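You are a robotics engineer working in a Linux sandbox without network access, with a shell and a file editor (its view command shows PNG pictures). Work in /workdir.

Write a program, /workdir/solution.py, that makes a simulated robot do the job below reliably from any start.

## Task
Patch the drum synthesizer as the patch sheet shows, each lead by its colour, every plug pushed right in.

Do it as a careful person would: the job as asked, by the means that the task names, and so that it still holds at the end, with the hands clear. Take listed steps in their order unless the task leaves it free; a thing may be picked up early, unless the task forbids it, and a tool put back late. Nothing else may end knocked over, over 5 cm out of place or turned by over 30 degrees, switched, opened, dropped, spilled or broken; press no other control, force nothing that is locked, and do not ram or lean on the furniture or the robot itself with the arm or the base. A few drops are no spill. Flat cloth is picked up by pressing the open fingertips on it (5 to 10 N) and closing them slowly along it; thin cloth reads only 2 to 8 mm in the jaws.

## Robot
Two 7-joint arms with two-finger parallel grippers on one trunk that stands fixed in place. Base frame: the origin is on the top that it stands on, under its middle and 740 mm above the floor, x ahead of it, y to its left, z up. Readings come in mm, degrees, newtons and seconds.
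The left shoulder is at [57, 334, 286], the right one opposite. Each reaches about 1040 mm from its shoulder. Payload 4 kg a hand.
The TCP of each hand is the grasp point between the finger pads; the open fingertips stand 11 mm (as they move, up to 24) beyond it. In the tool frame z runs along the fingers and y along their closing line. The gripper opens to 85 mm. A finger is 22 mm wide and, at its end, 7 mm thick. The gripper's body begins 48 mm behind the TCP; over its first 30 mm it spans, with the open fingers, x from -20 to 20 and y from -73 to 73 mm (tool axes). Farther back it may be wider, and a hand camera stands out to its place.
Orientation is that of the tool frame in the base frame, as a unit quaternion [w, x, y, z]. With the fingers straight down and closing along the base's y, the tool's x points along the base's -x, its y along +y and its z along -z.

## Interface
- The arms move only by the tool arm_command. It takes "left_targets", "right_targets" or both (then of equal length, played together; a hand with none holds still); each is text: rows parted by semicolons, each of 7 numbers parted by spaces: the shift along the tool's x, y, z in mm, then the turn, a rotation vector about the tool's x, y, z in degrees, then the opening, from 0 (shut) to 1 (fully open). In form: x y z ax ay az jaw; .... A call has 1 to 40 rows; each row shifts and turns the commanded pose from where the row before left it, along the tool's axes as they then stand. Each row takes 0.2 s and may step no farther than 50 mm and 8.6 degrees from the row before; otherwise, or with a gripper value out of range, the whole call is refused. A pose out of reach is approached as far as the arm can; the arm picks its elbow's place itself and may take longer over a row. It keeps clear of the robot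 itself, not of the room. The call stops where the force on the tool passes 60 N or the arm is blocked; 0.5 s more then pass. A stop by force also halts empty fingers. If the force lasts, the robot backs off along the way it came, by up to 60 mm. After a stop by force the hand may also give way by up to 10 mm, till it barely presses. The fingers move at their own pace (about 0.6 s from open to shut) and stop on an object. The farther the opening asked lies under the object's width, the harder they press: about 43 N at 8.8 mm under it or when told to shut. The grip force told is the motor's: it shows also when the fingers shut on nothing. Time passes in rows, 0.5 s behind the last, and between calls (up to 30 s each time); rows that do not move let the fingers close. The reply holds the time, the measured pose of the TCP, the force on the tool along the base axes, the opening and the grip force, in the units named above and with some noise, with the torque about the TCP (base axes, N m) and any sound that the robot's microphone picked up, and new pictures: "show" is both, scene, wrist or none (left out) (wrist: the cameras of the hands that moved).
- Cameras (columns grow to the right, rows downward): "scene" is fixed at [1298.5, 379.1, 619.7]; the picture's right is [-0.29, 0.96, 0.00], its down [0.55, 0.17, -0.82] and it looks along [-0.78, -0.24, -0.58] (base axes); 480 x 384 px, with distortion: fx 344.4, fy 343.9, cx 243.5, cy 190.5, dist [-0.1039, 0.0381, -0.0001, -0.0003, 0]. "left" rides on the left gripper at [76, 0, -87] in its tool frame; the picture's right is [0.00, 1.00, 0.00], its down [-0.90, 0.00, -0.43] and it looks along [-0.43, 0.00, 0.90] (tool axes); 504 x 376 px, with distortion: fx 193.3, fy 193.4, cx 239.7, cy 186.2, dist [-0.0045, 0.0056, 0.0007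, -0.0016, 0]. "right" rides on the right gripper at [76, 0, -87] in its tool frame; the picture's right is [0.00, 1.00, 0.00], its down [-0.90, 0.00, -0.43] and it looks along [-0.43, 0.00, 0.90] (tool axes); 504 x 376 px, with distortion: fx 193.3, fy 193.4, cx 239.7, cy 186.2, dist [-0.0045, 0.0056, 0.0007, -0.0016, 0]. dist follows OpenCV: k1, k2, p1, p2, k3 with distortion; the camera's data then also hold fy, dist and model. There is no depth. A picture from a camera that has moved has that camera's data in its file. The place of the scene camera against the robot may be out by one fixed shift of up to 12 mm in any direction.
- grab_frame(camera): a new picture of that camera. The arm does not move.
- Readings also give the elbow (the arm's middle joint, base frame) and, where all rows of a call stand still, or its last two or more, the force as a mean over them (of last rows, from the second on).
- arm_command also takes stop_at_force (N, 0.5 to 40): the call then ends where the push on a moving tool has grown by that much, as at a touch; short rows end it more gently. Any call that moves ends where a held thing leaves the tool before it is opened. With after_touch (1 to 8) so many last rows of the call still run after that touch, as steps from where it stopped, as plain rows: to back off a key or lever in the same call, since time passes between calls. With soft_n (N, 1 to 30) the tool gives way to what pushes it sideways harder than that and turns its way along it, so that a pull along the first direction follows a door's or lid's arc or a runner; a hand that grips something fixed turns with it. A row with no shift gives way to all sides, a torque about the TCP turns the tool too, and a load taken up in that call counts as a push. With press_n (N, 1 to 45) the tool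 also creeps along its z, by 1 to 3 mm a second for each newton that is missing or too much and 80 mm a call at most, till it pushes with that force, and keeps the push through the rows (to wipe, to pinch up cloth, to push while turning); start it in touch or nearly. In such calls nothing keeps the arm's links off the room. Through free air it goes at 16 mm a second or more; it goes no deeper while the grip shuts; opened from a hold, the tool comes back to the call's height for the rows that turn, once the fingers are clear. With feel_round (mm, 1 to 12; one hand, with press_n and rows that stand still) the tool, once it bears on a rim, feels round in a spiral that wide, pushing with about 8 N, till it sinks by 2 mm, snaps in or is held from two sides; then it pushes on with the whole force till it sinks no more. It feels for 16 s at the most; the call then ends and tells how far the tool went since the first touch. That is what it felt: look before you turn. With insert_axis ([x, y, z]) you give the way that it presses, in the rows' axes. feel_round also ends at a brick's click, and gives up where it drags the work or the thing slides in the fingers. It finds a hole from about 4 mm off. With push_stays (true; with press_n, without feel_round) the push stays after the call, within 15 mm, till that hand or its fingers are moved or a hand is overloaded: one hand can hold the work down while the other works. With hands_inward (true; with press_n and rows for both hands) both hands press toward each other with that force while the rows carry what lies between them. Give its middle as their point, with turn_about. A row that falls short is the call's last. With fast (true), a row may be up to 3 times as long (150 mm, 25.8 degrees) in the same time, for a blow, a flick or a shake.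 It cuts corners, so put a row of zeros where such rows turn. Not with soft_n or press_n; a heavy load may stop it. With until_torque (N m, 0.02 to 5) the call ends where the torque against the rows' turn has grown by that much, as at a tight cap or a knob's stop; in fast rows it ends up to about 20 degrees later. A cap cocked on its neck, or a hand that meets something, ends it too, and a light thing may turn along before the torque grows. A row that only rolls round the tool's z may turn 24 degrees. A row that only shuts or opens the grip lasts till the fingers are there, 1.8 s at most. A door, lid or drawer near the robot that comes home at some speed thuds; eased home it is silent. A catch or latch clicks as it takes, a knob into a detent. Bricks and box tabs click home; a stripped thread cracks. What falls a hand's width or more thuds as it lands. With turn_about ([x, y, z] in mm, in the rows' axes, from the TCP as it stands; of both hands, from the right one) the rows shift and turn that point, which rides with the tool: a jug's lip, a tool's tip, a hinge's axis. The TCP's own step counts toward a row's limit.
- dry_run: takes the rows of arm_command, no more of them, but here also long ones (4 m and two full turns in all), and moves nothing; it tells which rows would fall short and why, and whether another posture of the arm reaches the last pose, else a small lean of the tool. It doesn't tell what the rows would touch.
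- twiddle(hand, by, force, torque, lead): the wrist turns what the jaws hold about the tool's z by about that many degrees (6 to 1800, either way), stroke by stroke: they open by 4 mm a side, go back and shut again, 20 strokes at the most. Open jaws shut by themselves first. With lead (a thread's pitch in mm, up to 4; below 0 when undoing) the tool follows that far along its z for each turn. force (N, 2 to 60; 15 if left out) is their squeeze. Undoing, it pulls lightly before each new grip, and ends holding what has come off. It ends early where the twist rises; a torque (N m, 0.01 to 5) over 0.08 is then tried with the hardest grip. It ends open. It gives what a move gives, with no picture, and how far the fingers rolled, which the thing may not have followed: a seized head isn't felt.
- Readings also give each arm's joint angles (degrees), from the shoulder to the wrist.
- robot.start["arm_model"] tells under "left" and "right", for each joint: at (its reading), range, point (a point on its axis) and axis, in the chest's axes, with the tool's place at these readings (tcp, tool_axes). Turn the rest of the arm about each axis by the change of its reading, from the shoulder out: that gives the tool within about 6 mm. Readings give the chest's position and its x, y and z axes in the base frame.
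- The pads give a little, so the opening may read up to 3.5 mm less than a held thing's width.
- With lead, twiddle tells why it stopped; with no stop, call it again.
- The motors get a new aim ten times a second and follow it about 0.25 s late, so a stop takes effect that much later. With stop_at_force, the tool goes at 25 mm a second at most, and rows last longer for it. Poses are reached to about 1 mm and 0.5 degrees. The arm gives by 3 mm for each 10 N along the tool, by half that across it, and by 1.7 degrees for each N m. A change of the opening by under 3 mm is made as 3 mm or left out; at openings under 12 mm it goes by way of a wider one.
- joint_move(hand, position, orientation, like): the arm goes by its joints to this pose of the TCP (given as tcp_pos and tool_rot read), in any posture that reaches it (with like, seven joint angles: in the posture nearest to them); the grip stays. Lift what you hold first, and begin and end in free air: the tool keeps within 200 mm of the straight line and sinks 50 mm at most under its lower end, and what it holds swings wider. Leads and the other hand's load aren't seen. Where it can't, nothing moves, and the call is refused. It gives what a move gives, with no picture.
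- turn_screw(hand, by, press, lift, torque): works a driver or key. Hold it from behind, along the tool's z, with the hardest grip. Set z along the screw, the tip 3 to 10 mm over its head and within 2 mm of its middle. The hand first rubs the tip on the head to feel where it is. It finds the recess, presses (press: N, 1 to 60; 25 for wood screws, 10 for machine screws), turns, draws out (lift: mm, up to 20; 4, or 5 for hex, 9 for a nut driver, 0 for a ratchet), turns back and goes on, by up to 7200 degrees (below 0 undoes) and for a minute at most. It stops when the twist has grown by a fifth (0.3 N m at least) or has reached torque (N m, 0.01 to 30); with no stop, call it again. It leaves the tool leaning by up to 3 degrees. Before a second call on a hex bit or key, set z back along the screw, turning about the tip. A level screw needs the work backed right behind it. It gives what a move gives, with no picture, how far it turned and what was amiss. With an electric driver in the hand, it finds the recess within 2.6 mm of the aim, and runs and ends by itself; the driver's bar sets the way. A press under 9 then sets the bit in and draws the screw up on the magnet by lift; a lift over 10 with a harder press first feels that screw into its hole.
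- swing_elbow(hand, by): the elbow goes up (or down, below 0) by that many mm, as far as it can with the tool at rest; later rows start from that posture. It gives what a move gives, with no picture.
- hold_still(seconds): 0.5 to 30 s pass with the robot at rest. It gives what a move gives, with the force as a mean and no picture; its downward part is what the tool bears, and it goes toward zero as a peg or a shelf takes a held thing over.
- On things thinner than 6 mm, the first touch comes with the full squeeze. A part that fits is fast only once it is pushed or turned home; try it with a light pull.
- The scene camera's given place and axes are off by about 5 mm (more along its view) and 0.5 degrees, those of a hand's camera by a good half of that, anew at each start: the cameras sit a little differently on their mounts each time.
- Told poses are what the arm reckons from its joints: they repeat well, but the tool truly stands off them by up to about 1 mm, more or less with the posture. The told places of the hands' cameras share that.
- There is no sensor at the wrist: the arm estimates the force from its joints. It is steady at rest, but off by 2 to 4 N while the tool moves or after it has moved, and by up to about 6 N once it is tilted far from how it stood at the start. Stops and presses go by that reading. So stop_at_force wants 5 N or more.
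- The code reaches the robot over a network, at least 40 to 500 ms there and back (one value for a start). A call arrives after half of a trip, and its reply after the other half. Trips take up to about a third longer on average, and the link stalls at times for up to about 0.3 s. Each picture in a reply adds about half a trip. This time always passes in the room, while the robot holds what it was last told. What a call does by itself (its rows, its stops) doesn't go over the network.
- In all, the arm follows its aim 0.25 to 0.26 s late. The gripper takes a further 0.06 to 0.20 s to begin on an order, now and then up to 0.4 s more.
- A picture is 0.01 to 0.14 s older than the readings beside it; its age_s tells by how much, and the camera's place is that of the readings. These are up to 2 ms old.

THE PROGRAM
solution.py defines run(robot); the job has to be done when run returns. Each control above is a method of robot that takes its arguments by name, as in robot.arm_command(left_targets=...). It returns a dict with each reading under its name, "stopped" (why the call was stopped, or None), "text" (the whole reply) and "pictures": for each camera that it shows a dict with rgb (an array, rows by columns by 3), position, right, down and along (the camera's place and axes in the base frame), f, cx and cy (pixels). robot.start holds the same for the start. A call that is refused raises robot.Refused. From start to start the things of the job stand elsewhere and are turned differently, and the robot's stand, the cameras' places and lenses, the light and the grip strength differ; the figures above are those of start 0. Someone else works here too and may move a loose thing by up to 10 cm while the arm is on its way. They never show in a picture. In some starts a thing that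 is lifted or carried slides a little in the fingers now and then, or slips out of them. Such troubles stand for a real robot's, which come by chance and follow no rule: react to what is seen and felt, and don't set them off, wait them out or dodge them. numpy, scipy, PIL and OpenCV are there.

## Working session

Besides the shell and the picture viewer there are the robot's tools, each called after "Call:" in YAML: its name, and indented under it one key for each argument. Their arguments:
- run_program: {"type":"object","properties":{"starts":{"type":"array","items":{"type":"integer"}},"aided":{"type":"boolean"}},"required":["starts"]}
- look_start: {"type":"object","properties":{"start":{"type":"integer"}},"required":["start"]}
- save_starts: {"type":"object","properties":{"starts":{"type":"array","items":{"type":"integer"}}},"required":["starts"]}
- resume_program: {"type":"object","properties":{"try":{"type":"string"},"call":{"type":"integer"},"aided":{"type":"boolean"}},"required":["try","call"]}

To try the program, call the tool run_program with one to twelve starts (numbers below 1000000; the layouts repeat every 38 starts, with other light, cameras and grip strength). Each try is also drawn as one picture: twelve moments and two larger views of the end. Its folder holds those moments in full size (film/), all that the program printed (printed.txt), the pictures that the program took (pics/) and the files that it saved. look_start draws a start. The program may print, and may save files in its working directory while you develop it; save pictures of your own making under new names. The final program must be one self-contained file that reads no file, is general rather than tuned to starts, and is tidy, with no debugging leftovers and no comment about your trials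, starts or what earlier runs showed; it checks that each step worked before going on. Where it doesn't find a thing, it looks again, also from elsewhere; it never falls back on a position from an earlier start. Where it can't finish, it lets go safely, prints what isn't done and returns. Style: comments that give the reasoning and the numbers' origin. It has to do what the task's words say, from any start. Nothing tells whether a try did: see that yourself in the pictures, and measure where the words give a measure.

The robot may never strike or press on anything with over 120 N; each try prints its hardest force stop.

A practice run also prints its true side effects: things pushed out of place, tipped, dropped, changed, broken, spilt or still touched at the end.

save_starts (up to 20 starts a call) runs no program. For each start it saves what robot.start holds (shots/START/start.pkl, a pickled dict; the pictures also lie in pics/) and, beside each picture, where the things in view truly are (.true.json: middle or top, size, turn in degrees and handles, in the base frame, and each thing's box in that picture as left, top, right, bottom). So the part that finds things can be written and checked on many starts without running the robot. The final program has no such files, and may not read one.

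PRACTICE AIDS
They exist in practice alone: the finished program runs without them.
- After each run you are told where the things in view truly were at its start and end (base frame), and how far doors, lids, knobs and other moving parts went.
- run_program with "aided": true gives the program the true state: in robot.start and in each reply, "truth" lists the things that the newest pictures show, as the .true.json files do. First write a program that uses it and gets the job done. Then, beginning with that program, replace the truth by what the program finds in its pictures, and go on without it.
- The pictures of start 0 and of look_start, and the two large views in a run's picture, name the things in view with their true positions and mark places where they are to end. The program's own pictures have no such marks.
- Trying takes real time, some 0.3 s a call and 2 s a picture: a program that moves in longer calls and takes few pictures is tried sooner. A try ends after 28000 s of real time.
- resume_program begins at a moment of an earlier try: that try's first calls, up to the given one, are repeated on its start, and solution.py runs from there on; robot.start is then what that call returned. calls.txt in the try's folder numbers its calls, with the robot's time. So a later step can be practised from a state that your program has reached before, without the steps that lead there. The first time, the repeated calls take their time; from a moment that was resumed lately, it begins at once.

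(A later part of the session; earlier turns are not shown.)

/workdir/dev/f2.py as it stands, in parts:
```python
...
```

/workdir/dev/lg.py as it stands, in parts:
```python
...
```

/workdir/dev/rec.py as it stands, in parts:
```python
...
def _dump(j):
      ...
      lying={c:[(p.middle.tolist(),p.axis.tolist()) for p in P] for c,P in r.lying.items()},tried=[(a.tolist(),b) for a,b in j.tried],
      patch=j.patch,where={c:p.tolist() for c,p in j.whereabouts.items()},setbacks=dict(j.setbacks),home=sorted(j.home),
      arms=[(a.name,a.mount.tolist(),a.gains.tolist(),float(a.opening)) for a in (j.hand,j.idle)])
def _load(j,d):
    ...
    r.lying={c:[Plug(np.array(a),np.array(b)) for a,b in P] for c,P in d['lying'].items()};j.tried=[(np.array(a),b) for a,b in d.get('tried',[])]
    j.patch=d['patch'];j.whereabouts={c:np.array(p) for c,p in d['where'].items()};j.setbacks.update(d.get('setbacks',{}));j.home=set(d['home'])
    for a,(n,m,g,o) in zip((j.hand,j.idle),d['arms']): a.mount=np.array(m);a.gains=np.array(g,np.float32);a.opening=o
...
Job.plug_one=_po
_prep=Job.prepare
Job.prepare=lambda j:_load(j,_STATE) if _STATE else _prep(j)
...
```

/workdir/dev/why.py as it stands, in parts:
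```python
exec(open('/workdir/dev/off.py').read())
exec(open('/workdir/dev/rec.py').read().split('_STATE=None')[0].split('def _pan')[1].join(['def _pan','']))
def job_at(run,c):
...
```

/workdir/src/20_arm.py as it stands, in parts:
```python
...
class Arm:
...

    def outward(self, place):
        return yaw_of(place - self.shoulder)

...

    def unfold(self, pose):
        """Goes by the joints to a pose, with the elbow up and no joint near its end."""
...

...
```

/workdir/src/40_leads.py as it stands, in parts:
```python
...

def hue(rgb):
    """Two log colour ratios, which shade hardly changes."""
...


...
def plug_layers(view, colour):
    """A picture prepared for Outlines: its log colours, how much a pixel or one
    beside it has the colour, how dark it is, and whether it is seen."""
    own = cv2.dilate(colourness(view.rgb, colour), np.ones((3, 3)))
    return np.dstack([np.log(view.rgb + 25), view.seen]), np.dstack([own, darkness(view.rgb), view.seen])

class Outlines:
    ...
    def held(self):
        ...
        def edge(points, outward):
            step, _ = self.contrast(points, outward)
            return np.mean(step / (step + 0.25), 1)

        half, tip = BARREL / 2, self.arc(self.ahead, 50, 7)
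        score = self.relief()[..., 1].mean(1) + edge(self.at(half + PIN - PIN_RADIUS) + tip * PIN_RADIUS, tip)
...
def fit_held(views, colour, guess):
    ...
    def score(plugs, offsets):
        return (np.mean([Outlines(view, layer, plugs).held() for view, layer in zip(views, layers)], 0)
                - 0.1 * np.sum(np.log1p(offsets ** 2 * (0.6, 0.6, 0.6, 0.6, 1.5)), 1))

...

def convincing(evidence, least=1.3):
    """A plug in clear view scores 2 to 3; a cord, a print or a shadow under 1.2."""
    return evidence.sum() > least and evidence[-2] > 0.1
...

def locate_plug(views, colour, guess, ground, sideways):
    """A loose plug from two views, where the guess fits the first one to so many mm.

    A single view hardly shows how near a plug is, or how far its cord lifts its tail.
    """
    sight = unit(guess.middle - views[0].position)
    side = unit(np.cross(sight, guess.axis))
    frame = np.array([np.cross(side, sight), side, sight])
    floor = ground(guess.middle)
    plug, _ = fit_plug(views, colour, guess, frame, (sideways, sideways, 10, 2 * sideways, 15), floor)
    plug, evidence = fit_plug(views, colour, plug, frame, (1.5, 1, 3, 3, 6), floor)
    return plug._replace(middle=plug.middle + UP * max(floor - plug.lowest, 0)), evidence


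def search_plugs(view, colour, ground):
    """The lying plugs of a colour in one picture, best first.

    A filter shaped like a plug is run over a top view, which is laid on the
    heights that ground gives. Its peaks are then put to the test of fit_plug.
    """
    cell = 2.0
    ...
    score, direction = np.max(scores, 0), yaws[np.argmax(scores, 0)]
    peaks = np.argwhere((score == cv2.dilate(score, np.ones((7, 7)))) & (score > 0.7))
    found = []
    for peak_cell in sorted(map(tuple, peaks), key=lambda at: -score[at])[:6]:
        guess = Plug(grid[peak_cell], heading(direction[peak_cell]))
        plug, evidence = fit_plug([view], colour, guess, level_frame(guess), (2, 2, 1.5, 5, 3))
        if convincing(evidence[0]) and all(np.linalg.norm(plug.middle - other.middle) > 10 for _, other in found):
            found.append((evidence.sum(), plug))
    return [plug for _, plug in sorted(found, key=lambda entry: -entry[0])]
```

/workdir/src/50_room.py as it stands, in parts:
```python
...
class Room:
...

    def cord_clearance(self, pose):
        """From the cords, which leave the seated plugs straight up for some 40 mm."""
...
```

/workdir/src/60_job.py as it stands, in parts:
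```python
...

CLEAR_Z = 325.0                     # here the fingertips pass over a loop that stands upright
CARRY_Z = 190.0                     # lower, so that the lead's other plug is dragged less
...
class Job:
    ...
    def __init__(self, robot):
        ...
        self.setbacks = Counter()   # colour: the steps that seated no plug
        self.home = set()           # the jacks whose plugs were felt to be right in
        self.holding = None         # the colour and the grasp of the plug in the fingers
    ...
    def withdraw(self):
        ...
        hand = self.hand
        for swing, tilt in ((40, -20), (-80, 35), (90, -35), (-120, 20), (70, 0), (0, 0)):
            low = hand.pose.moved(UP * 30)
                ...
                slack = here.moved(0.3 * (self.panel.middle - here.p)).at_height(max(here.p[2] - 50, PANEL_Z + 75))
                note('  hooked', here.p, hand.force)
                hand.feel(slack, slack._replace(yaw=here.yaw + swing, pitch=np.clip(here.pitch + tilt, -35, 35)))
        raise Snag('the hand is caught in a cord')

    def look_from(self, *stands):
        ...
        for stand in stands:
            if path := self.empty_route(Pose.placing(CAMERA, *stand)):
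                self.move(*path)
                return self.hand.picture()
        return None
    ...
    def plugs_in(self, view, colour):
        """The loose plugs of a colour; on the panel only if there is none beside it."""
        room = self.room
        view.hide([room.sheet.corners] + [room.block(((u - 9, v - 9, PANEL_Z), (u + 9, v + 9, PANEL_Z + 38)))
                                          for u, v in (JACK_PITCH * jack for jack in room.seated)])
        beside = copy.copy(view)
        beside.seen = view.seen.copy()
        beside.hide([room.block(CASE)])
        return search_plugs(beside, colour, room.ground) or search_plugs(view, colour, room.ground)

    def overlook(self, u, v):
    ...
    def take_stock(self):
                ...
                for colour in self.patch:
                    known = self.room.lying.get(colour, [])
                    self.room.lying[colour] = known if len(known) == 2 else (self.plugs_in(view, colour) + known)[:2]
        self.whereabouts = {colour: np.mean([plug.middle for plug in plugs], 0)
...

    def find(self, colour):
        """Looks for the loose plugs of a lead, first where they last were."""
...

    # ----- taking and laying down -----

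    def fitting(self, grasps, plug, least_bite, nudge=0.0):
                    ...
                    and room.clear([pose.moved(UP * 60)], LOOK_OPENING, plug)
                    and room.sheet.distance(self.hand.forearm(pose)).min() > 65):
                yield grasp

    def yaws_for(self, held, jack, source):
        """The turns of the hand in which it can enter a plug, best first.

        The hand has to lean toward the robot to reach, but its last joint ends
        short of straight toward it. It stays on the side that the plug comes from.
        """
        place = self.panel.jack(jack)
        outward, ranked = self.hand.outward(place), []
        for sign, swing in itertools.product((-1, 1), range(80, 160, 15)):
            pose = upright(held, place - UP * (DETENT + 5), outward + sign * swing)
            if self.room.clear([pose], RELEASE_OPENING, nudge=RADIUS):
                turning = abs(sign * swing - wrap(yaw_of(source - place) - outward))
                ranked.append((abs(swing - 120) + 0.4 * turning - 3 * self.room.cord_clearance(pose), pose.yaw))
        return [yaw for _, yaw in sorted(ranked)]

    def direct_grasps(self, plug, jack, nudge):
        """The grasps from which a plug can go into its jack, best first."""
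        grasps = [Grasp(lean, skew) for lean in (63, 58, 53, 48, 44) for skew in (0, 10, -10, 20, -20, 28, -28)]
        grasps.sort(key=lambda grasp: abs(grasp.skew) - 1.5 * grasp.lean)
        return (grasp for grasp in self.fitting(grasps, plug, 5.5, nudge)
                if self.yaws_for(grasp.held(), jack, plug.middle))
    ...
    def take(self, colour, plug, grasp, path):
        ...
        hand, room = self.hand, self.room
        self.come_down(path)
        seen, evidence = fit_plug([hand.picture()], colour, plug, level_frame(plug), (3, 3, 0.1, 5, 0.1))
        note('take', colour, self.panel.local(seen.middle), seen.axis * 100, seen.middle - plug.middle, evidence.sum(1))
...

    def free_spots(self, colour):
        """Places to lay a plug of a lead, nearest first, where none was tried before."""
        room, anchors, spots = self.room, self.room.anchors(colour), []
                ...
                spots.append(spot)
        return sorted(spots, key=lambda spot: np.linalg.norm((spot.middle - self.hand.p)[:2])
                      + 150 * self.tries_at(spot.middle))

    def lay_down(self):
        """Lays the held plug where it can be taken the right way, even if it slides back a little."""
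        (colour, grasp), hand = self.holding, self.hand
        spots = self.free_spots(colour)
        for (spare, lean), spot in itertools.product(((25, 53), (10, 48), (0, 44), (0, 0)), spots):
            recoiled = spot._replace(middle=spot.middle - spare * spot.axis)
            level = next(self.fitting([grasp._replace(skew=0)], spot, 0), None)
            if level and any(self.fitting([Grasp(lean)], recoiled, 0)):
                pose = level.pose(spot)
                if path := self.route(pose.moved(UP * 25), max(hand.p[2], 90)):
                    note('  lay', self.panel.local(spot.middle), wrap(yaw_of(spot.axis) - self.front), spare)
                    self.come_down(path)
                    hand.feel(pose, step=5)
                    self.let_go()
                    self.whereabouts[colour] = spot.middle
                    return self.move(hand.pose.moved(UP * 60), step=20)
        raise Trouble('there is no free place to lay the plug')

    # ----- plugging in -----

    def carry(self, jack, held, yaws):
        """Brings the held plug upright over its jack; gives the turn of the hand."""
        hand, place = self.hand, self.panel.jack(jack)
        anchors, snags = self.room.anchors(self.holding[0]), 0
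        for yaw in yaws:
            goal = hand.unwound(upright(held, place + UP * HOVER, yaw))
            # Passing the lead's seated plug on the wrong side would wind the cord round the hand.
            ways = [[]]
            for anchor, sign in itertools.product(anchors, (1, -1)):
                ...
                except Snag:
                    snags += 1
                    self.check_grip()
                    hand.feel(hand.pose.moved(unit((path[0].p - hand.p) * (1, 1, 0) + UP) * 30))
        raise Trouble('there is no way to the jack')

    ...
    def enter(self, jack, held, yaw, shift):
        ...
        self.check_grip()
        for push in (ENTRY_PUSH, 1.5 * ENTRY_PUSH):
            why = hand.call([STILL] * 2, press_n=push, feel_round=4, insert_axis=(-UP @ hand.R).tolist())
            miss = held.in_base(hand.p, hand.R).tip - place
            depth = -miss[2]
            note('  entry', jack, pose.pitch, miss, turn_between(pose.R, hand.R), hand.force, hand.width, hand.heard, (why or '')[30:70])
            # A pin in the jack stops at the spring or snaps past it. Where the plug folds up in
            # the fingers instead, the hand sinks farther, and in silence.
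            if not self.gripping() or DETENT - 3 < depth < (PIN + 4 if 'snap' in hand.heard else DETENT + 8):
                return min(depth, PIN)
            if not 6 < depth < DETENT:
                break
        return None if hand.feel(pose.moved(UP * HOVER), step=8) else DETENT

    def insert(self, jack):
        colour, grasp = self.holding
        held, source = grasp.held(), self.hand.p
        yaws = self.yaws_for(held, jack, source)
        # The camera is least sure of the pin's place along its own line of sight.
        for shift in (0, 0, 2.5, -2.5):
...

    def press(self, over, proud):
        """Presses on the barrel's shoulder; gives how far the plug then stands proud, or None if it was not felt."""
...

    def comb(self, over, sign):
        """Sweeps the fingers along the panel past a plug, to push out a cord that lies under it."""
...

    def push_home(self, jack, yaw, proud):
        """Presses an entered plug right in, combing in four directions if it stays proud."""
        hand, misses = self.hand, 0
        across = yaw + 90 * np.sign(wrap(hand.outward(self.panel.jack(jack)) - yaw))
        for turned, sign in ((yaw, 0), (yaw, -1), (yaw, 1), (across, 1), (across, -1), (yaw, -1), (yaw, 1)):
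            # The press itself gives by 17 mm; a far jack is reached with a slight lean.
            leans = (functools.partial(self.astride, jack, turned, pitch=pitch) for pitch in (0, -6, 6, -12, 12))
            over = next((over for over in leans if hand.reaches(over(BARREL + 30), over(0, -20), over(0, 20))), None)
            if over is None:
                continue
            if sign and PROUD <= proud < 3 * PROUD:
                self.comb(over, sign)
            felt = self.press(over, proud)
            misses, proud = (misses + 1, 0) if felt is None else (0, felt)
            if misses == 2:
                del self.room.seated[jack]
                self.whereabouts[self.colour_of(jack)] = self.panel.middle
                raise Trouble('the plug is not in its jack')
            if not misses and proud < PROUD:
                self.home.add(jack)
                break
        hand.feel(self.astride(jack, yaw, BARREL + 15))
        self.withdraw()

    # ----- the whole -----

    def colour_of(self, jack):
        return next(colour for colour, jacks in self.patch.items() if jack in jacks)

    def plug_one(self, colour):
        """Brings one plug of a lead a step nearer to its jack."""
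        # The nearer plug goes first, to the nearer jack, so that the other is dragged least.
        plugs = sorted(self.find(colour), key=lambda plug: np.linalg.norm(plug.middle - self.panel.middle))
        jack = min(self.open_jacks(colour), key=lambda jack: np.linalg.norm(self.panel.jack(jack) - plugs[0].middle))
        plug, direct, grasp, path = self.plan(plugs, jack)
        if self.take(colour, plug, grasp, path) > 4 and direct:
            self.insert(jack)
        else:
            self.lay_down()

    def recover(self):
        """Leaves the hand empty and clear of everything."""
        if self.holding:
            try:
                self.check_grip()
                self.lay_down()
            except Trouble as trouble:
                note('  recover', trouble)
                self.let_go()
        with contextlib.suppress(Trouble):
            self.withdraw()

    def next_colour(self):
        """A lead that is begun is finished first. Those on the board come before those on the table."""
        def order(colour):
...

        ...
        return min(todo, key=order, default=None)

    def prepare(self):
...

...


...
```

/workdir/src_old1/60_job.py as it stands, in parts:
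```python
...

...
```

```bash
cd /workdir; cat > /tmp/f3.py <<'E'
exec(open('/workdir/dev/f2.py').read())
import time
def sight_frame(view,guess):
    sight = unit(guess.middle - view.position)
    side = unit(np.cross(sight, guess.axis))
    return np.array([np.cross(side, sight), side, sight])
def cands(view, colour, ground):
    cell = 2.0
    span = np.arange(-150, 151) * cell
    grid = plane_grid(view.position * (1, 1, 0), heading(0), heading(90), span, span)
    grid[..., 2] = ground(grid) + RADIUS
    seen = view.sample(view.seen, grid)
    own = view.sample(colourness(view.rgb, colour), grid) * seen
    dark = view.sample(darkness(view.rgb), grid) * seen
    offsets = plane_grid(np.zeros(3), heading(0), heading(90), *[np.arange(-22, 23) * cell] * 2)
    def area(yaw, first, last, inner, outer):
        along, across = offsets @ heading(yaw), np.abs(offsets @ heading(yaw + 90))
        mask = (along >= first) & (along <= last) & (across >= inner) & (across <= outer)
        return mask.astype(np.float32) / mask.sum()
    yaws, half, scores = np.arange(0, 360, 10), BARREL / 2, []
    for yaw in yaws:
        barrel = area(yaw, 2 - half, half - 2, 0, RADIUS - 1.5)
        flanks = area(yaw, -half, half, RADIUS + 2, RADIUS + 7)
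        relief = area(yaw, -half - RELIEF + 1, -half - 2, 0, 2.5)
        pin = area(yaw, half + 2, half + 20, 0, 2.5)
        cord = area(yaw, -half - RELIEF - 16, -half - RELIEF - 2, 0, 2)
        scores.append(cv2.filter2D(own, -1, barrel - 0.7 * flanks - 0.3 * relief + 0.3 * cord)
                      + cv2.filter2D(dark, -1, 0.5 * relief - 0.25 * pin - 0.25 * flanks))
    score, direction = np.max(scores, 0), yaws[np.argmax(scores, 0)]
    return score,direction,grid
part=int(sys.argv[1]);out=[]
for i,(run,m,col,room,v,T) in enumerate(fcases()):
    if i%2!=part or col=='purple': continue
    v=copy.copy(v);v.seen=v.seen.copy()
    v.hide([room.sheet.corners,room.block(KNOBS)] + [room.block(((u - 9, w - 9, PANEL_Z), (u + 9, w + 9, PANEL_Z + 38))) for u, w in (JACK_PITCH * jack for jack in room.seated)])
    b=copy.copy(v);b.seen=v.seen.copy();b.hide([room.block(CASE)])
    for on,view in ((0,b),(1,v)):
        score,direction,grid=cands(view,col,room.ground)
        if on: score=score*(grid[...,2]>PANEL_Z)
        peaks = np.argwhere((score == cv2.dilate(score, np.ones((7, 7)))) & (score > 0.8))
        for k,pc in enumerate(sorted(map(tuple, peaks), key=lambda at: -score[at])[:5]):
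            g=Plug(grid[pc],heading(direction[pc]))
            p,e=fit_plug([view],col,g,sight_frame(view,g),(2,2,8,5,15),room.ground(g.middle))
            d=min([(np.linalg.norm(t[0]-p.middle),t[1]) for t in T]+[(99,0)])
            out.append((run,m,col,on,k,score[pc],e[0],d,room.panel.local(p.middle)))
pickle.dump(out,open(f'/tmp/d{part}.pkl','wb'))
E
(python /tmp/f3.py 0 & python /tmp/f3.py 1; wait) 2>&1 | tail -5
python - <<'E'
import pickle,numpy as np
np.set_printoptions(precision=2,suppress=True,linewidth=200)
C=pickle.load(open('/tmp/d0.pkl','rb'))+pickle.load(open('/tmp/d1.pkl','rb'))
def q(a,p): return np.percentile(a,p).round(2) if len(a) else None
S=lambda c:2*c[5]+c[6].sum()
for w in (0,1):
  for on in (0,1):
    X=[c for c in C if (c[2]=='white')==w and c[3]==on and c[6][-2]>0.1 and c[6].sum()>1.1]
    T=[c for c in X if c[7][0]<10];F=[c for c in X if c[7][0]>25]
    print('white',w,'on',on,len(T),len(F),'T',q([S(c) for c in T],[0,2,10,50]),'F',np.sort([S(c) for c in F])[::-1][:14])
    for c in sorted(F,key=lambda c:-S(c))[:5]: print('     ',c[0],c[1],c[2],round(c[5],2),round(c[6].sum(),2),round(c[7][0]),c[8].round())
E
```

```text
white 0 on 0 78 5 T [3.74 3.85 4.25 5.63] F [3.74 3.52 3.11 3.06 2.99]
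      022_start25 406 red 1.05 1.64 99 [ 48. -98.  28.]
      022_start19 228 green 0.93 1.65 95 [253. 115.  10.]
      022_start25 430 red 0.84 1.43 99 [-66.   2.  31.]
      022_start25 403 red 0.9 1.27 99 [ 43. -81.  20.]
      022_start25 433 red 0.83 1.33 99 [-60.  -5.  20.]
white 0 on 1 0 1 T None F [3.72]
      022_start19 368 yellow 0.88 1.96 99 [-55. 152.  71.]
white 1 on 0 49 39 T [2.95 3.51 5.17 6.07] F [4.09 4.06 4.05 4.05 3.96 3.95 3.92 3.8  3.79 3.78 3.77 3.75 3.73 3.71]
      022_start10 707 white 1.24 1.61 48 [202. -79.  20.]
      022_start31 937 white 1.32 1.41 52 [257.  -3.   8.]
      022_start10 772 white 1.18 1.68 48 [203. -76.  21.]
      022_start31 943 white 1.34 1.36 48 [263.   6.   8.]
      022_start10 1034 white 1.03 1.9 99 [181. -97.  22.]
white 1 on 1 4 122 T [3.92 3.94 4.03 4.48] F [4.62 4.22 4.19 4.17 4.16 4.11 4.1  4.08 4.07 4.04 4.02 3.98 3.95 3.91]
      022_start25 541 white 1.27 2.09 99 [ -7. -21.  69.]
      022_start28 568 white 1.18 1.86 99 [175. 158.  69.]
      022_start28 583 white 1.25 1.69 99 [-25. -56.  72.]
      022_start28 593 white 1.15 1.86 78 [186. -57.  73.]
      022_start31 943 white 1.43 1.29 99 [118. -22.  69.]
```

```bash
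cd /workdir; rm -rf src_022; cp -r src src_022; python - <<'E'
import re
def sub(path,old,new,count=1):
    s=open(path).read(); assert s.count(old)>=1,(path,old[:60]); assert count!=1 or s.count(old)==1,(path,old[:60],s.count(old))
    open(path,'w').write(s.replace(old,new))
L='src/40_leads.py';J='src/60_job.py';A='src/20_arm.py';R='src/50_room.py'
# --- held fit
sub(L,"return np.mean(step / (step + 0.25), 1)\n\n        half, tip = BARREL / 2, self.arc(self.ahead, 50, 7)","return np.mean(step / (step + 0.15), 1)\n\n        half, tip = BARREL / 2, self.arc(self.ahead, 70, 9)")
sub(L,"- 0.1 * np.sum(np.log1p(offsets ** 2 * (0.6, 0.6, 0.6, 0.6, 1.5)), 1))","- 0.06 * np.sum(np.log1p(offsets ** 2 * (2, 2, 4, 2, 20)), 1))")
# --- standing
sub(L,'''        return score


def best_near(''','''        return score

    def standing(self):
        """The score of a plug in a jack, by the outlines that tell its height: its foot and its shoulder."""
        def edge(points, outward):
            step, seen = self.contrast(points, outward)
            own = self.view.sample(self.layers[1], points - 1.2 * outward * self.pixel)[..., 3]
            return np.mean(own * step / (step + 0.25) * seen, 1)

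        foot, shoulder, relief = self.at(BARREL / 2), self.at(-BARREL / 2), self.relief()
        return (edge(foot + self.arc(self.near, 60, 7) * RADIUS, self.ahead)
                + edge(shoulder + self.arc(self.near, 40, 5) * RELIEF_RADIUS, -self.ahead)
                + 0.5 * edge(shoulder + self.arc(-self.near, 75, 6)[:, [0, 1, 4, 5]] * RADIUS, -self.ahead)
                + 0.5 * np.mean(relief[..., 1] * relief[..., 2], 1))


def best_near(''')
sub(L,'''    """A picture prepared for Outlines: its log colours, how much a pixel or one
    beside it has the colour, how dark it is, and whether it is seen."""
    own = cv2.dilate(colourness(view.rgb, colour), np.ones((3, 3)))
    return np.dstack([np.log(view.rgb + 25), view.seen]), np.dstack([own, darkness(view.rgb), view.seen])''','''    """A picture prepared for Outlines: its log colours; and how much a pixel or one beside
    it has the colour, how dark it is, whether it is seen, and how much it has the colour itself."""
    own = colourness(view.rgb, colour)
    return (np.dstack([np.log(view.rgb + 25), view.seen]),
            np.dstack([cv2.dilate(own, np.ones((3, 3))), darkness(view.rgb), view.seen, own]))''')
# --- search
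sub(L,'''def locate_plug(views, colour, guess, ground, sideways):
    """A loose plug from two views, where the guess fits the first one to so many mm.

    A single view hardly shows how near a plug is, or how far its cord lifts its tail.
    """
    sight = unit(guess.middle - views[0].position)
    side = unit(np.cross(sight, guess.axis))
    frame = np.array([np.cross(side, sight), side, sight])
    floor = ground(guess.middle)
    plug, _ = fit_plug(views, colour, guess, frame, (sideways, sideways, 10, 2 * sideways, 15), floor)
    plug, evidence = fit_plug(views, colour, plug, frame, (1.5, 1, 3, 3, 6), floor)
    return plug._replace(middle=plug.middle + UP * max(floor - plug.lowest, 0)), evidence


def search_plugs(view, colour, ground):
    """The lying plugs of a colour in one picture, best first.

    A filter shaped like a plug is run over a top view, which is laid on the
    heights that ground gives. Its peaks are then put to the test of fit_plug.
    """''','''def locate_plug(views, colour, guess, ground):
    """A loose plug, and the evidence in each view, from a guess that fits the first one.

    A single view hardly shows how near a plug is, or how far its cord lifts its tail.
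    """
    sight = unit(guess.middle - views[0].position)
    side = unit(np.cross(sight, guess.axis))
    frame = np.array([np.cross(side, sight), side, sight])
    floor = ground(guess.middle)
    plug, evidence = fit_plug(views, colour, guess, frame, (2, 2, 10, 5, 15), floor)
    if len(views) > 1:
        plug, evidence = fit_plug(views, colour, plug, frame, (1.5, 1, 3, 3, 6), floor)
    return plug._replace(middle=plug.middle + UP * max(floor - plug.lowest, 0)), evidence


def search_plugs(view, colour, ground, lowest=0.0):
    """The plugs of a colour that lie in one picture on ground of at least a height, as Finds.

    A filter shaped like a plug is run over a top view, which is laid on the
    heights that ground gives. Its peaks are then put to the test of locate_plug.
    """''')
sub(L,'''    peaks = np.argwhere((score == cv2.dilate(score, np.ones((7, 7)))) & (score > 0.7))
    found = []
    for peak_cell in sorted(map(tuple, peaks), key=lambda at: -score[at])[:6]:
        guess = Plug(grid[peak_cell], heading(direction[peak_cell]))
        plug, evidence = fit_plug([view], colour, guess, level_frame(guess), (2, 2, 1.5, 5, 3))
        if convincing(evidence[0]) and all(np.linalg.norm(plug.middle - other.middle) > 10 for _, other in found):
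            found.append((evidence.sum(), plug))
    return [plug for _, plug in sorted(found, key=lambda entry: -entry[0])]''','''    peaks = np.argwhere((score == cv2.dilate(score, np.ones((7, 7)))) & (score > 0.8) & (grid[..., 2] > lowest))
    finds = []
    for at in sorted(map(tuple, peaks), key=lambda at: -score[at])[:5]:
        plug, evidence = locate_plug([view], colour, Plug(grid[at], heading(direction[at])), ground)
        if convincing(evidence[0], 1.1) and all(np.linalg.norm(plug.middle - find.plug.middle) > 10 for find in finds):
            # The pale edges of the panel and the sheet pass for white more easily.
            finds.append(Find(2 * score[at] + evidence.sum() - 0.9 * (colour == 'white'), plug, view))
    return sorted(finds, key=lambda find: -find.score)''')
sub(L,'''def hue(rgb):''','''class Find(namedtuple('Find', 'score plug view')):
    """What may be a loose plug. One in clear view scores 4 to 6, anything else under 3.8."""

    @property
    def sure(self):
        return self.score > 3.8


def hue(rgb):''')
sub(L,'''def convincing(evidence, least=1.3):
    """A plug in clear view scores 2 to 3; a cord, a print or a shadow under 1.2."""''','''def convincing(evidence, least):
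    """A plug in clear view scores 2 to 3; a cord, a print or a shadow mostly under 1.2."""''')

# --- job
sub(J,'''        """The loose plugs of a colour; on the panel only if there is none beside it."""
        room = self.room
        view.hide([room.sheet.corners] + [room.block(((u - 9, v - 9, PANEL_Z), (u + 9, v + 9, PANEL_Z + 38)))
                                          for u, v in (JACK_PITCH * jack for jack in room.seated)])
        beside = copy.copy(view)
        beside.seen = view.seen.copy()
        beside.hide([room.block(CASE)])
        return search_plugs(beside, colour, room.ground) or search_plugs(view, colour, room.ground)
''','''        """What may be loose plugs of a colour, beside the synthesizer or on it."""
        room = self.room
        view.hide([room.sheet.corners, room.block(KNOBS)])
        view.hide([room.block(((u - 9, v - 9, PANEL_Z), (u + 9, v + 9, PANEL_Z + BARREL + RELIEF)))
                   for u, v in (JACK_PITCH * jack for jack in room.seated)])
        beside = copy.copy(view)
        beside.seen = view.seen.copy()
        beside.hide([room.block(CASE)])
        finds = search_plugs(beside, colour, room.ground)
        return finds if finds and finds[0].sure else finds + search_plugs(view, colour, room.ground, PANEL_Z)
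''')
sub(J,'''                    known = self.room.lying.get(colour, [])
                    self.room.lying[colour] = known if len(known) == 2 else (self.plugs_in(view, colour) + known)[:2]''','''                    known = self.room.lying.setdefault(colour, [])
                    if len(known) < 2:
                        known += [find.plug for find in self.plugs_in(view, colour) if find.sure][:2 - len(known)]''')
s=open(J).read()
a=s.index('    def find(self, colour):');b=s.index('    # ----- taking and laying down')
s=s[:a]+'''    def confirm(self, colour, finds):
        """Measures finds with a second picture; gives the plugs that are sure, or that both pictures bear out."""
        views = [view for view in (finds[0].view, self.look_across(finds[0].plug)) if view]
        fits = [locate_plug(views, colour, find.plug, self.room.ground) for find in finds]
        note('  seen', colour, [(round(float(f.score), 1), self.panel.local(p.middle).round(), round(wrap(yaw_of(p.axis) - self.front)), round(np.degrees(np.arcsin(-p.axis[2]))), e.sum(1)) for f, (p, e) in zip(finds, fits)])
        return [plug for find, (plug, evidence) in zip(finds, fits) if find.sure or convincing(evidence.mean(0), 1.2)]

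    def find(self, colour):
        """Looks for the loose plugs of a lead, first where they last were. What is doubtful has to wait."""
        middle = self.panel.local(self.whereabouts.get(colour, self.panel.middle))[:2]
        places = [(-170, 110), (330, 20), (84, 70), (-170, -30), (330, -130), (300, 150), (84, 190), (-330, 110)]
        places.sort(key=lambda place: np.linalg.norm(place - middle))
        # A seated lead has drawn its other plug nearer.
        places.insert(0, np.clip(middle, (-150 if self.room.anchors(colour) else -230, -130), (340, 150)))
        doubtful = []
        for place in places:
            view = self.overlook(*place)
            finds = self.plugs_in(view, colour) if view else []
            if sure := [find for find in finds if find.sure]:
                return self.confirm(colour, sure[:len(self.open_jacks(colour))])
            doubtful += finds
        for find in sorted(doubtful, key=lambda find: 0.5 * self.tries_at(find.plug.middle) - find.score)[:6]:
            if plugs := self.confirm(colour, [find]):
                return plugs
        raise Trouble(f'no loose {colour} plug is in sight')

'''+s[b:]
open(J,'w').write(s)
sub(J,'''        plugs = sorted(self.find(colour), key=lambda plug: np.linalg.norm(plug.middle - self.panel.middle))
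''','''        plugs = sorted(self.find(colour), key=lambda plug: np.linalg.norm(plug.middle - self.panel.middle))
        self.room.lying[colour], self.whereabouts[colour] = plugs, plugs[-1].middle
''')
E
grep -n "whereabouts" src/60_job.py
```

```text
28:        self.whereabouts = {}       # colour: where to look first for its loose plugs
242:        self.whereabouts = {colour: np.mean([plug.middle for plug in plugs], 0)
255:        middle = self.panel.local(self.whereabouts.get(colour, self.panel.middle))[:2]
372:            self.whereabouts[self.holding[0]] = self.hand.p
408:                    self.whereabouts[colour] = spot.middle
575:                self.whereabouts[self.colour_of(jack)] = self.panel.middle
592:        self.room.lying[colour], self.whereabouts[colour] = plugs, plugs[-1].middle
615:            u = self.panel.local(self.whereabouts.get(colour, self.panel.place(1000, 0)))[0]
```

```bash
cd /workdir; python - <<'E'
def sub(path,old,new):
    s=open(path).read(); assert s.count(old)==1,(path,old[:60],s.count(old))
    open(path,'w').write(s.replace(old,new))
def between(path,a,b,new):
    s=open(path).read();i=s.index(a);j=s.index(b,i) if b else len(s)
    open(path,'w').write(s[:i]+new+s[j:])
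L='src/40_leads.py';J='src/60_job.py';A='src/20_arm.py';R='src/50_room.py'
sub(J,'''        middle = self.panel.local(self.whereabouts.get(colour, self.panel.middle))[:2]
        places =''','''        self.room.lying[colour] = []
        middle = self.panel.local(self.whereabouts.get(colour, self.panel.middle))[:2]
        places =''')
between(J,'    def yaws_for(','    def direct_grasps','''    def yaws_for(self, held, jack, source):
        """The turns of the hand in which it can enter a plug, best first.

        The hand has to lean toward the robot to reach, but its last joint ends
        short of straight toward it. With a lead's second plug it stays on the side
        that this comes from, or it would be wound into the cord. With the first it
        takes the left, to which it turns least from the way that leads are laid out:
        the longer turn would draw the cord, and the other plug, behind the case.
        """
        place = self.panel.jack(jack)
        side = source - place if self.room.anchors(self.colour_of(jack)) else -self.panel.right
        outward, ranked = self.hand.outward(place), []
        for sign, swing in itertools.product((-1, 1), range(80, 160, 15)):
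            pose = upright(held, place - UP * (DETENT + 5), outward + sign * swing)
            if self.room.clear([pose], RELEASE_OPENING, nudge=RADIUS):
                turning = abs(sign * swing - wrap(yaw_of(side) - outward))
                ranked.append((abs(swing - 120) + 0.4 * turning - 3 * self.room.cord_clearance(pose), pose.yaw))
        return [yaw for _, yaw in sorted(ranked)]

''')
sub(J,'''        """Places to lay a plug of a lead, nearest first, where none was tried before."""''','''        """Places to lay a plug of a lead, best near the hand and where it came from, and not yet tried."""''')
sub(J,'''        return sorted(spots, key=lambda spot: np.linalg.norm((spot.middle - self.hand.p)[:2])
                      + 150 * self.tries_at(spot.middle))''','''        near = np.array([self.hand.p, self.whereabouts[colour]])
        return sorted(spots, key=lambda spot: np.linalg.norm((spot.middle - near)[:, :2], axis=1).mean()
                      + 150 * self.tries_at(spot.middle))''')
between(J,'    def lay_down(','    # ----- plugging in','''    def lay_down(self):
        """Lays the held plug where it can be taken the right way, even if it slides back a little."""
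        (colour, grasp), hand = self.holding, self.hand
        spots, snagged = self.free_spots(colour), []
        for (spare, lean), spot in itertools.product(((25, 53), (10, 48), (0, 44), (0, 0)), spots):
            if len(snagged) == 3 or any(np.linalg.norm(spot.middle - place) < 80 for place in snagged):
                continue
            recoiled = spot._replace(middle=spot.middle - spare * spot.axis)
            level = next(self.fitting([grasp._replace(skew=0)], spot, 0), None)
            if not (level and any(self.fitting([Grasp(lean)], recoiled, 0))):
                continue
            pose = level.pose(spot)
            # A plug that has turned in the fingers may stand out below them by most of its length.
            if path := self.route(pose.moved(UP * 55), max(hand.p[2], 90)):
                note('  lay', self.panel.local(spot.middle), wrap(yaw_of(spot.axis) - self.front), spare)
                try:
                    self.come_down(path)
                except Snag:
                    snagged.append(spot.middle)
                    self.slacken(path)
                    continue
                hand.feel(pose, step=5)
                self.let_go()
                self.whereabouts[colour] = spot.middle
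                return self.move(hand.pose.moved(UP * 60), step=20)
        raise Trouble('there is no free place to lay the plug')

''')
sub(J,'''                    snags += 1
                    self.check_grip()
                    hand.feel(hand.pose.moved(unit((path[0].p - hand.p) * (1, 1, 0) + UP) * 30))
''','''                    snags += 1
                    self.slacken(path)
''')
sub(J,'''    def free_spots(''','''    def slacken(self, path):
        """Goes back a little along a path on which the held lead has caught."""
        self.check_grip()
        self.hand.feel(self.hand.pose.moved(unit((path[0].p - self.hand.p) * (1, 1, 0) + UP) * 30))

    def free_spots(''')
between(J,'        for push in (ENTRY_PUSH','    def insert','''        for push in (ENTRY_PUSH, 1.5 * ENTRY_PUSH):
            why = hand.call([STILL] * 2, press_n=push, feel_round=4, insert_axis=(-UP @ hand.R).tolist())
            depth, sank = (place - held.in_base(hand.p, hand.R).tip)[2], 'sank' in (why or '')
            note('  entry', jack, pose.pitch, held.in_base(hand.p, hand.R).tip - place, turn_between(pose.R, hand.R), hand.force, hand.width, hand.heard, (why or '')[30:70])
            # A pin in the jack stops at the spring or snaps past it. Where the plug folds up in
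            # the fingers instead, the hand sinks farther, and in silence.
            deepest = PIN + 4 if 'snap' in hand.heard else DETENT + 8 if sank else 0
            if not self.gripping() or DETENT - 3 < depth < deepest:
                return min(depth, PIN)
            if not (sank and 6 < depth < DETENT):
                break
        if not hand.feel(pose.moved(UP * HOVER), step=8):
            return DETENT
        if depth > DETENT + 8:
            raise Trouble('the plug has folded up in the fingers')
        return None

''')
between(J,'    def press(','    def comb(','''    def touch(self, over, proud):
        """Sets the fingertips on the shoulder of a plug that is about so proud; gives how proud it is."""
        hand = self.hand
        hand.set_fingers(RELEASE_OPENING)
        for spare in (5, 10, 16):
            hand.feel(over(BARREL + proud + spare))
            hand.set_fingers(PRESS_OPENING)
            if hand.width < PRESS_OPENING + 2:
                hand.feel(over(BARREL - 7), step=2.5, patience=0)
                break
            hand.set_fingers(RELEASE_OPENING)
        note('  touch', hand.p[2] - over(BARREL).p[2], spare, hand.width, hand.force)
        return hand.p[2] - over(BARREL).p[2]

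    def press(self, over):
        """Presses on the shoulder that the fingertips rest on."""
        hand = self.hand
        # Shut on the relief, the fingertips cannot be wedged off the narrow shoulder.
        hand.set_fingers(0)
        hand.call([STILL] * 7, press_n=HOME_PUSH)
        note('  press', hand.p[2] - over(BARREL).p[2], hand.width, (hand.p - over(0).p)[:2], hand.force, hand.heard)
        for _ in range(3):
            if hand.p[2] > over(BARREL + 2.5 * PROUD).p[2]:
                self.bear(HARDEST_PUSH)
                note('  boost', hand.p[2] - over(BARREL).p[2], hand.width, hand.force, hand.heard, hand.readings['stopped'])
        self.bear(3)
        proud = hand.p[2] - over(BARREL).p[2]
        hand.set_fingers(RELEASE_OPENING)
        # A cord under the barrel is pressed flat too, but in a few seconds lifts it again.
        hand.feel(over(BARREL + proud + 5))
        hand.wait(12)
        return proud

''')
between(J,'    def push_home(','    # ----- the whole','''    def push_home(self, jack, yaw, proud):
        """Presses an entered plug right in, combing in four directions if it stays proud."""
        hand, misses = self.hand, 0
        across = yaw + 90 * np.sign(wrap(hand.outward(self.panel.jack(jack)) - yaw))
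        # Plugs that are right in feel alike to 0.6 mm, though all may be a millimetre off.
        limit = np.median([-0.5, *self.home.values()]) + 0.9
        for turned, sign in ((yaw, 0), (yaw, -1), (yaw, 1), (across, 1), (across, -1), (yaw, -1), (yaw, 1)):
            # The press itself gives by 17 mm; a far jack is reached with a slight lean.
            leans = (functools.partial(self.astride, jack, turned, pitch=pitch) for pitch in (0, -6, 6, -12, 12))
            over = next((over for over in leans if hand.reaches(over(BARREL + 30), over(0, -20), over(0, 20))), None)
            if over is None:
                continue
            if sign and not misses and proud < 3 * PROUD:
                self.comb(over, sign)
            proud = self.touch(over, proud)
            if proud > -5 and hand.opening == PRESS_OPENING:
                proud = self.touch(over, max(self.press(over), 0))
            hand.set_fingers(RELEASE_OPENING)
            misses, proud = (misses + 1, 0) if proud < -5 else (0, min(proud, PIN - DETENT))
            if misses == 2:
                self.unseat(jack)
                raise Trouble('the plug is not in its jack')
            if not misses and proud < min(limit, PROUD):
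                self.home[jack] = proud
                break
            limit += 0.25
        hand.feel(self.astride(jack, yaw, BARREL + 15))
        self.withdraw()

    def unseat(self, jack):
        self.whereabouts[self.room.seated.pop(jack)] = self.panel.middle
        self.home.pop(jack, None)

    def push_again(self, jack):
        """Returns to a plug from above, with the fingers on both sides of its loop."""
        hand, place = self.hand, self.panel.jack(jack)
        first, second = map(self.panel.jack, self.patch[self.colour_of(jack)])
        yaws = yaw_of(second - first) + np.array([0, 180])
        yaw = min(yaws, key=lambda yaw: abs(wrap(yaw - hand.outward(place))))
        hand.opening = RELEASE_OPENING
        for turned in yaw + np.array([0, 40, -40, 90, -90]):
            if path := self.empty_route(self.astride(jack, turned, BARREL + 70)):
                self.come_down(path)
                return self.push_home(jack, turned, 2 * PROUD)
        raise Trouble('there is no way to the plug')

    def inspect(self):
        """Sees from several sides how high the plugs stand, for a cord may since have moved one."""
        room, rises = self.room, np.arange(-3, 9.1, 0.5)
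        scores, missing = {jack: np.zeros(len(rises)) for jack in room.seated}, Counter()
        for bearing in self.panel.yaw + np.array([210, 170, 70, 30]):
            # From here the plugs are seen about 45 degrees from above, and the hand is behind the camera.
            place = self.panel.middle + heading(bearing) * 190 + UP * 185
            if view := self.look_from(*[(place, bearing + 180 + swing, 48) for swing in (0, -30, 30, -45, 45)]):
                self.follow_panel(view)
                missing.update(list(spot_jacks(view, self.panel, 3, room.seated)))
                for jack, colour in room.seated.items():
                    plugs = Plug(room.standing(jack).middle + np.outer(rises, UP), np.tile(-UP, (len(rises), 1)))
                    scores[jack] += Outlines(view, plug_layers(view, colour), plugs).standing()
        note('inspect', {jack: (float(rises[s.argmax()]), round(float(s.max() - s[rises <= PROUD].max()), 2), round(float(s.max()), 1)) for jack, s in scores.items()}, dict(missing))
        for jack, score in scores.items():
            if missing[jack] >= 2:
                self.unseat(jack)
            elif rises[score.argmax()] > PROUD:
                self.home.pop(jack, None)

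''')
between(J,'    def recover(','    def next_colour(','''    def recover(self):
        """Leaves the hand empty, clear of everything, and the arm in an easy posture."""
        hand = self.hand
        if self.holding:
            try:
                self.check_grip()
                self.lay_down()
            except (Trouble, self.robot.Refused) as trouble:
                note('  recover', trouble)
                self.let_go()
        with contextlib.suppress(Trouble, self.robot.Refused):
            self.withdraw()
            # A move by the joints strays from the straight way, so it begins above everything.
            if hand.reaches(hand.pose.at_height(HIGH_Z)):
                self.move(hand.pose.at_height(HIGH_Z))
        if hand.p[2] > CLEAR_Z - 10 or hand.stuck:
            hand.unfold(Pose(self.panel.place(50, 60, HIGH_Z), self.front, 15))
            note('  unfold', hand.p, hand.reading('joint angles'))

    def attempt(self, step, *arguments):
        try:
            if self.hand.contorted:
                self.recover()
            step(*arguments)
        except (Trouble, self.robot.Refused) as trouble:
            note('TROUBLE', *arguments, trouble)
            self.recover()

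''')
between(J,'    def work(',None,'''    def work(self):
        for _ in range(3):
            while colour := self.next_colour():
                before = len(self.room.seated)
                self.attempt(self.plug_one, colour)
                if len(self.room.seated) > before:
                    self.tried.clear()
                else:
                    self.setbacks[colour] += 1
            self.attempt(self.inspect)
            doubtful = [jack for jack in self.room.seated if jack not in self.home]
            if not doubtful and not self.next_colour():
                break
            for jack in doubtful:
                self.attempt(self.push_again, jack)
        self.recover()

    def shortfalls(self):
        return [f'the {colour} plug in module {jack[0] + 1}, jack {jack[1] + 1} is '
                + ('not right in' if jack in self.room.seated else 'missing')
                for colour, jacks in self.patch.items() for jack in jacks if jack not in self.home]


def run(robot):
    job = Job(robot)
    try:
        job.prepare()
    except (Trouble, robot.Refused) as trouble:
        print(f'Nothing is patched: {trouble}.')
        return
    job.work()
    shortfalls = job.shortfalls()
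    print(f'Not done: {"; ".join(shortfalls)}.' if shortfalls else 'Every lead is patched.')
''')
sub(J,"self.home = set()           # the jacks whose plugs were felt to be right in","self.home = {}              # jack: how proud its plug felt, once it was right in")
sub(J,"CLEAR_Z = 325.0 ","HIGH_Z = 400.0                      # a move by the joints, which may sink by 50, stays clear here\nCLEAR_Z = 325.0 ")
sub(J,'''                self.move(*path)
                return self.hand.picture()''','''                self.come_down(path)
                return self.hand.picture()''')
sub(J,'''            if path := self.empty_route(Pose.placing(CAMERA, *stand)):
''','''            pose = Pose.placing(CAMERA, *stand)
            if self.room.passes_sheet(self.hand.forearm(pose)) and (path := self.empty_route(pose)):
''')
sub(J,"and room.sheet.distance(self.hand.forearm(pose)).min() > 65):","and room.passes_sheet(self.hand.forearm(pose))):")
sub(R,'''    def cord_clearance(''','''    def passes_sheet(self, forearm):
        """The forearm is about 100 mm thick."""
        return self.sheet is None or self.sheet.distance(forearm).min() > 65

    def cord_clearance(''')
sub(A,'''    def outward(self, place):''','''    @property
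    def contorted(self):
        """Long turns of the hand can tip the shoulder over, and the elbow then hangs low."""
        return abs(wrap(self.reading('joint angles')[0] + self.outward(self.p))) > 100

    def outward(self, place):''')
sub(A,'''    def unfold(self, pose):''','''    def wait(self, seconds):
        self.readings.update(self.robot.hold_still(seconds=seconds))

    def unfold(self, pose):''')
E
grep -n "stuck" src/*.py; grep -h TROUBLE runs/022_*/notes.txt | cut -d' ' -f5- | sed -e 's/[0-9.]\+/N/g' | cut -c1-110 | sort | uniq -c | sort -rn; dev/n.sh 022_start28 560 760 | grep -v -E "follow|held" | cut -c1-170 | tail -40
```

```text
src/60_job.py:679:        if hand.p[2] > CLEAR_Z - 10 or hand.stuck:
     17 no plug can be taken
      8 the plug is not in the fingers
      7 no loose purple plug is in sight
      6 the hand did not get down
      4 something holds the hand back
      2 the plug is no longer where it was
      2 the pin does not find the jack
      1 there is no way to the jack
      1 there is no room for the hand
      1 the plug is not in its jack
      1 the plug has turned too far in the fingers
      1 no loose red plug is in sight
      1 left hand out of reach, approached as far as the arm can: row N (row N: joint N, N at its end (N is at the sho
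      1 left hand out of reach, approached as far as the arm can: row N (row N: joint N at its end (N is at the should
#564 977s seen white [(([-12., -22., 72.]), 79, -16, ([1.2, 0.8]))]
#573 993s seen white [(([179., 156., 68.]), -83, 0, ([1.3, 0.8]))]
#583 1014s seen white [(([ 42., -29., 70.]), -54, 6, ([1.5, 1. ]))]
#583 1014s TROUBLE white no plug can be taken
#586 1018s === step white
#593 1036s seen white [(([ 67., -39., 69.]), 63, 6, ([1.5, 0.9]))]
#593 1036s TROUBLE white no plug can be taken
#596 1042s === step white
#604 1059s seen white [(([ -7., -20., 70.]), 98, 5, ([ 1.9, -0.4]))]
#607 1059s plan relief 0 Grasp(lean=20, skew=0, flipped=False, handle='relief', bite=(9.0))
#611 1070s take white [-11. -18.2 69.9] [62.7 77.4 -8.9] [-1.5 -4.2 0.4] [1.3]
#614 1076s grip 0.00 19.0 9.30 [ 0.1 -0.6 -0.2] [ 1.3 1.2 -0.5]
#615 1077s TROUBLE white the plug is not in the fingers
#617 1088s === step white
#629 1099s seen white [(([234., -27., 8.]), -82, 5, ([1.8]))]
#681 1099s plan relief 0 Grasp(lean=0, skew=0, flipped=True, handle='relief', bite=(9.0))
#687 1131s take white [235.1 -26.2 8.4] [-59.4 -79.9 -9.3] [1.7 0.1 0.1] [-2.3]
#687 1131s TROUBLE white the plug is no longer where it was
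#690 1141s === step white
#712 1160s seen white [(([ 68., -81., 21.]), 101, -13, ([1.6, 1.3]))]
#712 1160s TROUBLE white no plug can be taken
#723 1163s stop reach, approached as far as the arm can: row 2 (row 2 [578.4 241.3 190.5] -46.74 -17.78 [0.8 0.9 0.2] to [579.6 242.3 208.1]
#724 1164s stop reach, approached as far as the arm can: row 2 (row 2 [578.2 241.7 196.7] -46.20 -17.96 [ 0.7 1. -0.4] to [579.6 242.3 208.1]
#724 1164s hooked [578.2 241.7 196.7] [ 0.7 1. -0.4]
#725 1169s stop reach, approached as far as the arm can: row 17 (row [587.2 217. 146.8] -9.85 -32.88 [ 1.1 -0.2 0.4] to [589.4 216.2 146.7]
#726 1170s stop reach, approached as far as the arm can: row 1 (row 1 [586.8 216.9 146.2] -9.12 -32.85 [ 1.2 -0.9 0.5] to [589.4 216.2 146.7]
#737 1172s stop reach, approached as far as the arm can: row 2 (row 2 [584.6 217.8 155.2] -9.14 -32.74 [ 1.2 -0.7 -1.2] to [586.8 216.9 176.2]
#738 1173s stop reach, approached as far as the arm can: row 1 (row 1 [585. 217.7 159.3] -9.08 -32.14 [ 0.6 -0.3 -0.5] to [586.8 216.9 176.2]
#738 1173s hooked [585. 217.7 159.3] [ 0.6 -0.3 -0.5]
#739 1175s stop reach, approached as far as the arm can: row 3 (row 3 [588.7 209.5 147.7] -9.55 -32.28 [ 0.2 -1.5 0.7] to [594.2 199.4 136. ]
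#740 1179s stop reach, approached as far as the arm can: row 15 (row [596.8 203.6 145.1] -52.24 -12.32 [ 0.6 -0.6 -0.8] to [594.2 199.4 136. ]
#741 1179s stop reach, approached as far as the arm can: row 1 (row 1 [594.7 200.9 143.8] -53.18 -12.28 [-0.1 -0.6 0.2] to [594.2 199.4 136. ]
#752 1182s stop reach, approached as far as the arm can: row 2 (row 2 [592.5 200.6 150.5] -52.52 -11.96 [ 0.3 -0.2 -1.2] to [594.7 200.9 173.8]
#753 1183s stop reach, approached as far as the arm can: row 1 (row 1 [591.1 201. 155.1] -52.51 -12.17 [ 0.7 -0.7 -2.2] to [594.7 200.9 173.8]
#753 1183s hooked [591.1 201. 155.1] [ 0.7 -0.7 -2.2]
#754 1185s stop the arm was blocked (upper arm on someth [599.2 193.4 162.7] -52.22 -11.44 [ 1.1 0.3 -1. ] to [598.5 187.8 136. ]
#758 1201s === step white
```

```bash
cd /workdir; python - <<'E'
def sub(path,old,new):
    s=open(path).read(); assert s.count(old)==1,(path,old[:60],s.count(old))
    open(path,'w').write(s.replace(old,new))
J='src/60_job.py';A='src/20_arm.py'
sub(J,'''            except Snag:
                here = hand.pose
''','''            except Snag:
                if not hand.stopped_by_force:
                    raise Trouble('the arm cannot rise in this posture') from None
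                here = hand.pose
''')
sub(J,'''        with contextlib.suppress(Trouble, self.robot.Refused):
            self.withdraw()
            # A move by the joints strays from the straight way, so it begins above everything.
            if hand.reaches(hand.pose.at_height(HIGH_Z)):
                self.move(hand.pose.at_height(HIGH_Z))
        if hand.p[2] > CLEAR_Z - 10 or hand.stuck:
            hand.unfold(Pose(self.panel.place(50, 60, HIGH_Z), self.front, 15))
            note('  unfold', hand.p, hand.reading('joint angles'))
''','''        # A move by the joints strays from the straight way, so it begins as high as can be, and never in a cord.
        with contextlib.suppress(Trouble, self.robot.Refused):
            self.withdraw()
            if hand.reaches(hand.pose.at_height(HIGH_Z)):
                self.move(hand.pose.at_height(HIGH_Z))
        if not hand.stopped_by_force:
            note('  unfold from', hand.p, hand.reading('joint angles'))
            hand.unfold(Pose(self.panel.place(50, 60, HIGH_Z), self.front, 15))
            note('  unfolded', hand.p, hand.reading('joint angles'))
''')
sub(J,'''                note('  hooked', here.p, hand.force)
                hand.feel(slack, slack._replace(yaw=here.yaw + swing, pitch=np.clip(here.pitch + tilt, -35, 35)))
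        raise Snag('the hand is caught in a cord')
''','''                note('  hooked', here.p, hand.force)
                hand.feel(slack, slack._replace(yaw=here.yaw + swing, pitch=np.clip(here.pitch + tilt, -35, 35)))
        self.move(hand.pose.at_height(CLEAR_Z))
''')
sub(J,"(-120, 20), (70, 0), (0, 0)):","(-120, 20), (70, 0)):")
sub(A,'''    @property
    def contorted(self):''','''    @property
    def stopped_by_force(self):
        return 'force' in (self.readings.get('stopped') or '')

    @property
    def contorted(self):''')
s=open('dev/rec.py').read()
s=s.replace("home=sorted(j.home)","home={k:float(v) for k,v in j.home.items()}").replace("j.home=set(d['home'])","j.home=d['home'] if isinstance(d['home'],dict) else {k:-1.0 for k in d['home']}")
s=s.replace("_prep=Job.prepare","""_inspect=Job.inspect
def _in(j):
    open('states.txt','a').write('%d %s %r\\n'%(_R[0].n,'inspect',_dump(j)));note('=== inspect')
    return _inspect(j)
Job.inspect=_in
_prep=Job.prepare""")
open('dev/rec.py','w').write(s)
E
grep -l "no loose purple" runs/022_*/notes.txt; grep -h "stop " runs/022_*/notes.txt | cut -d' ' -f6-14 | sed -e 's/[0-9.]\+/N/g' | sort | uniq -c | sort -rn | head; python - <<'E'
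import sys;sys.path.insert(0,'/workdir/dev')
from lg import load
L=load('/workdir/runs/022_start28')
print({ (r.get('stopped') or '')[17:120] for n,k,r in L if n=='arm_command' and r.get('stopped')}.__len__())
for i in (723,754): print(L[i][2].get('stopped'),'|',[l for l in L[i][2]['text'].splitlines() if 'reach' in l])
E
```

```text
runs/022_start10/notes.txt
    172 (left hand): the force on the tool changed by
     57 reach, approached as far as the arm can: row
     16 (left hand): the arm was blocked (upper arm on
      7  (left hand): the force on the tool changed
      1  (left hand): the held thing left the tool;
5
None | ['left hand out of reach, approached as far as the arm can: row 2 (row 2: joint 6, 7 at its end (1 is at the shoulder); short by 8.0 mm and 0.0 degrees)']
stopped in row 4 (left hand): the arm was blocked (upper arm on something outside); the commanded pose is now the measured one | []
```

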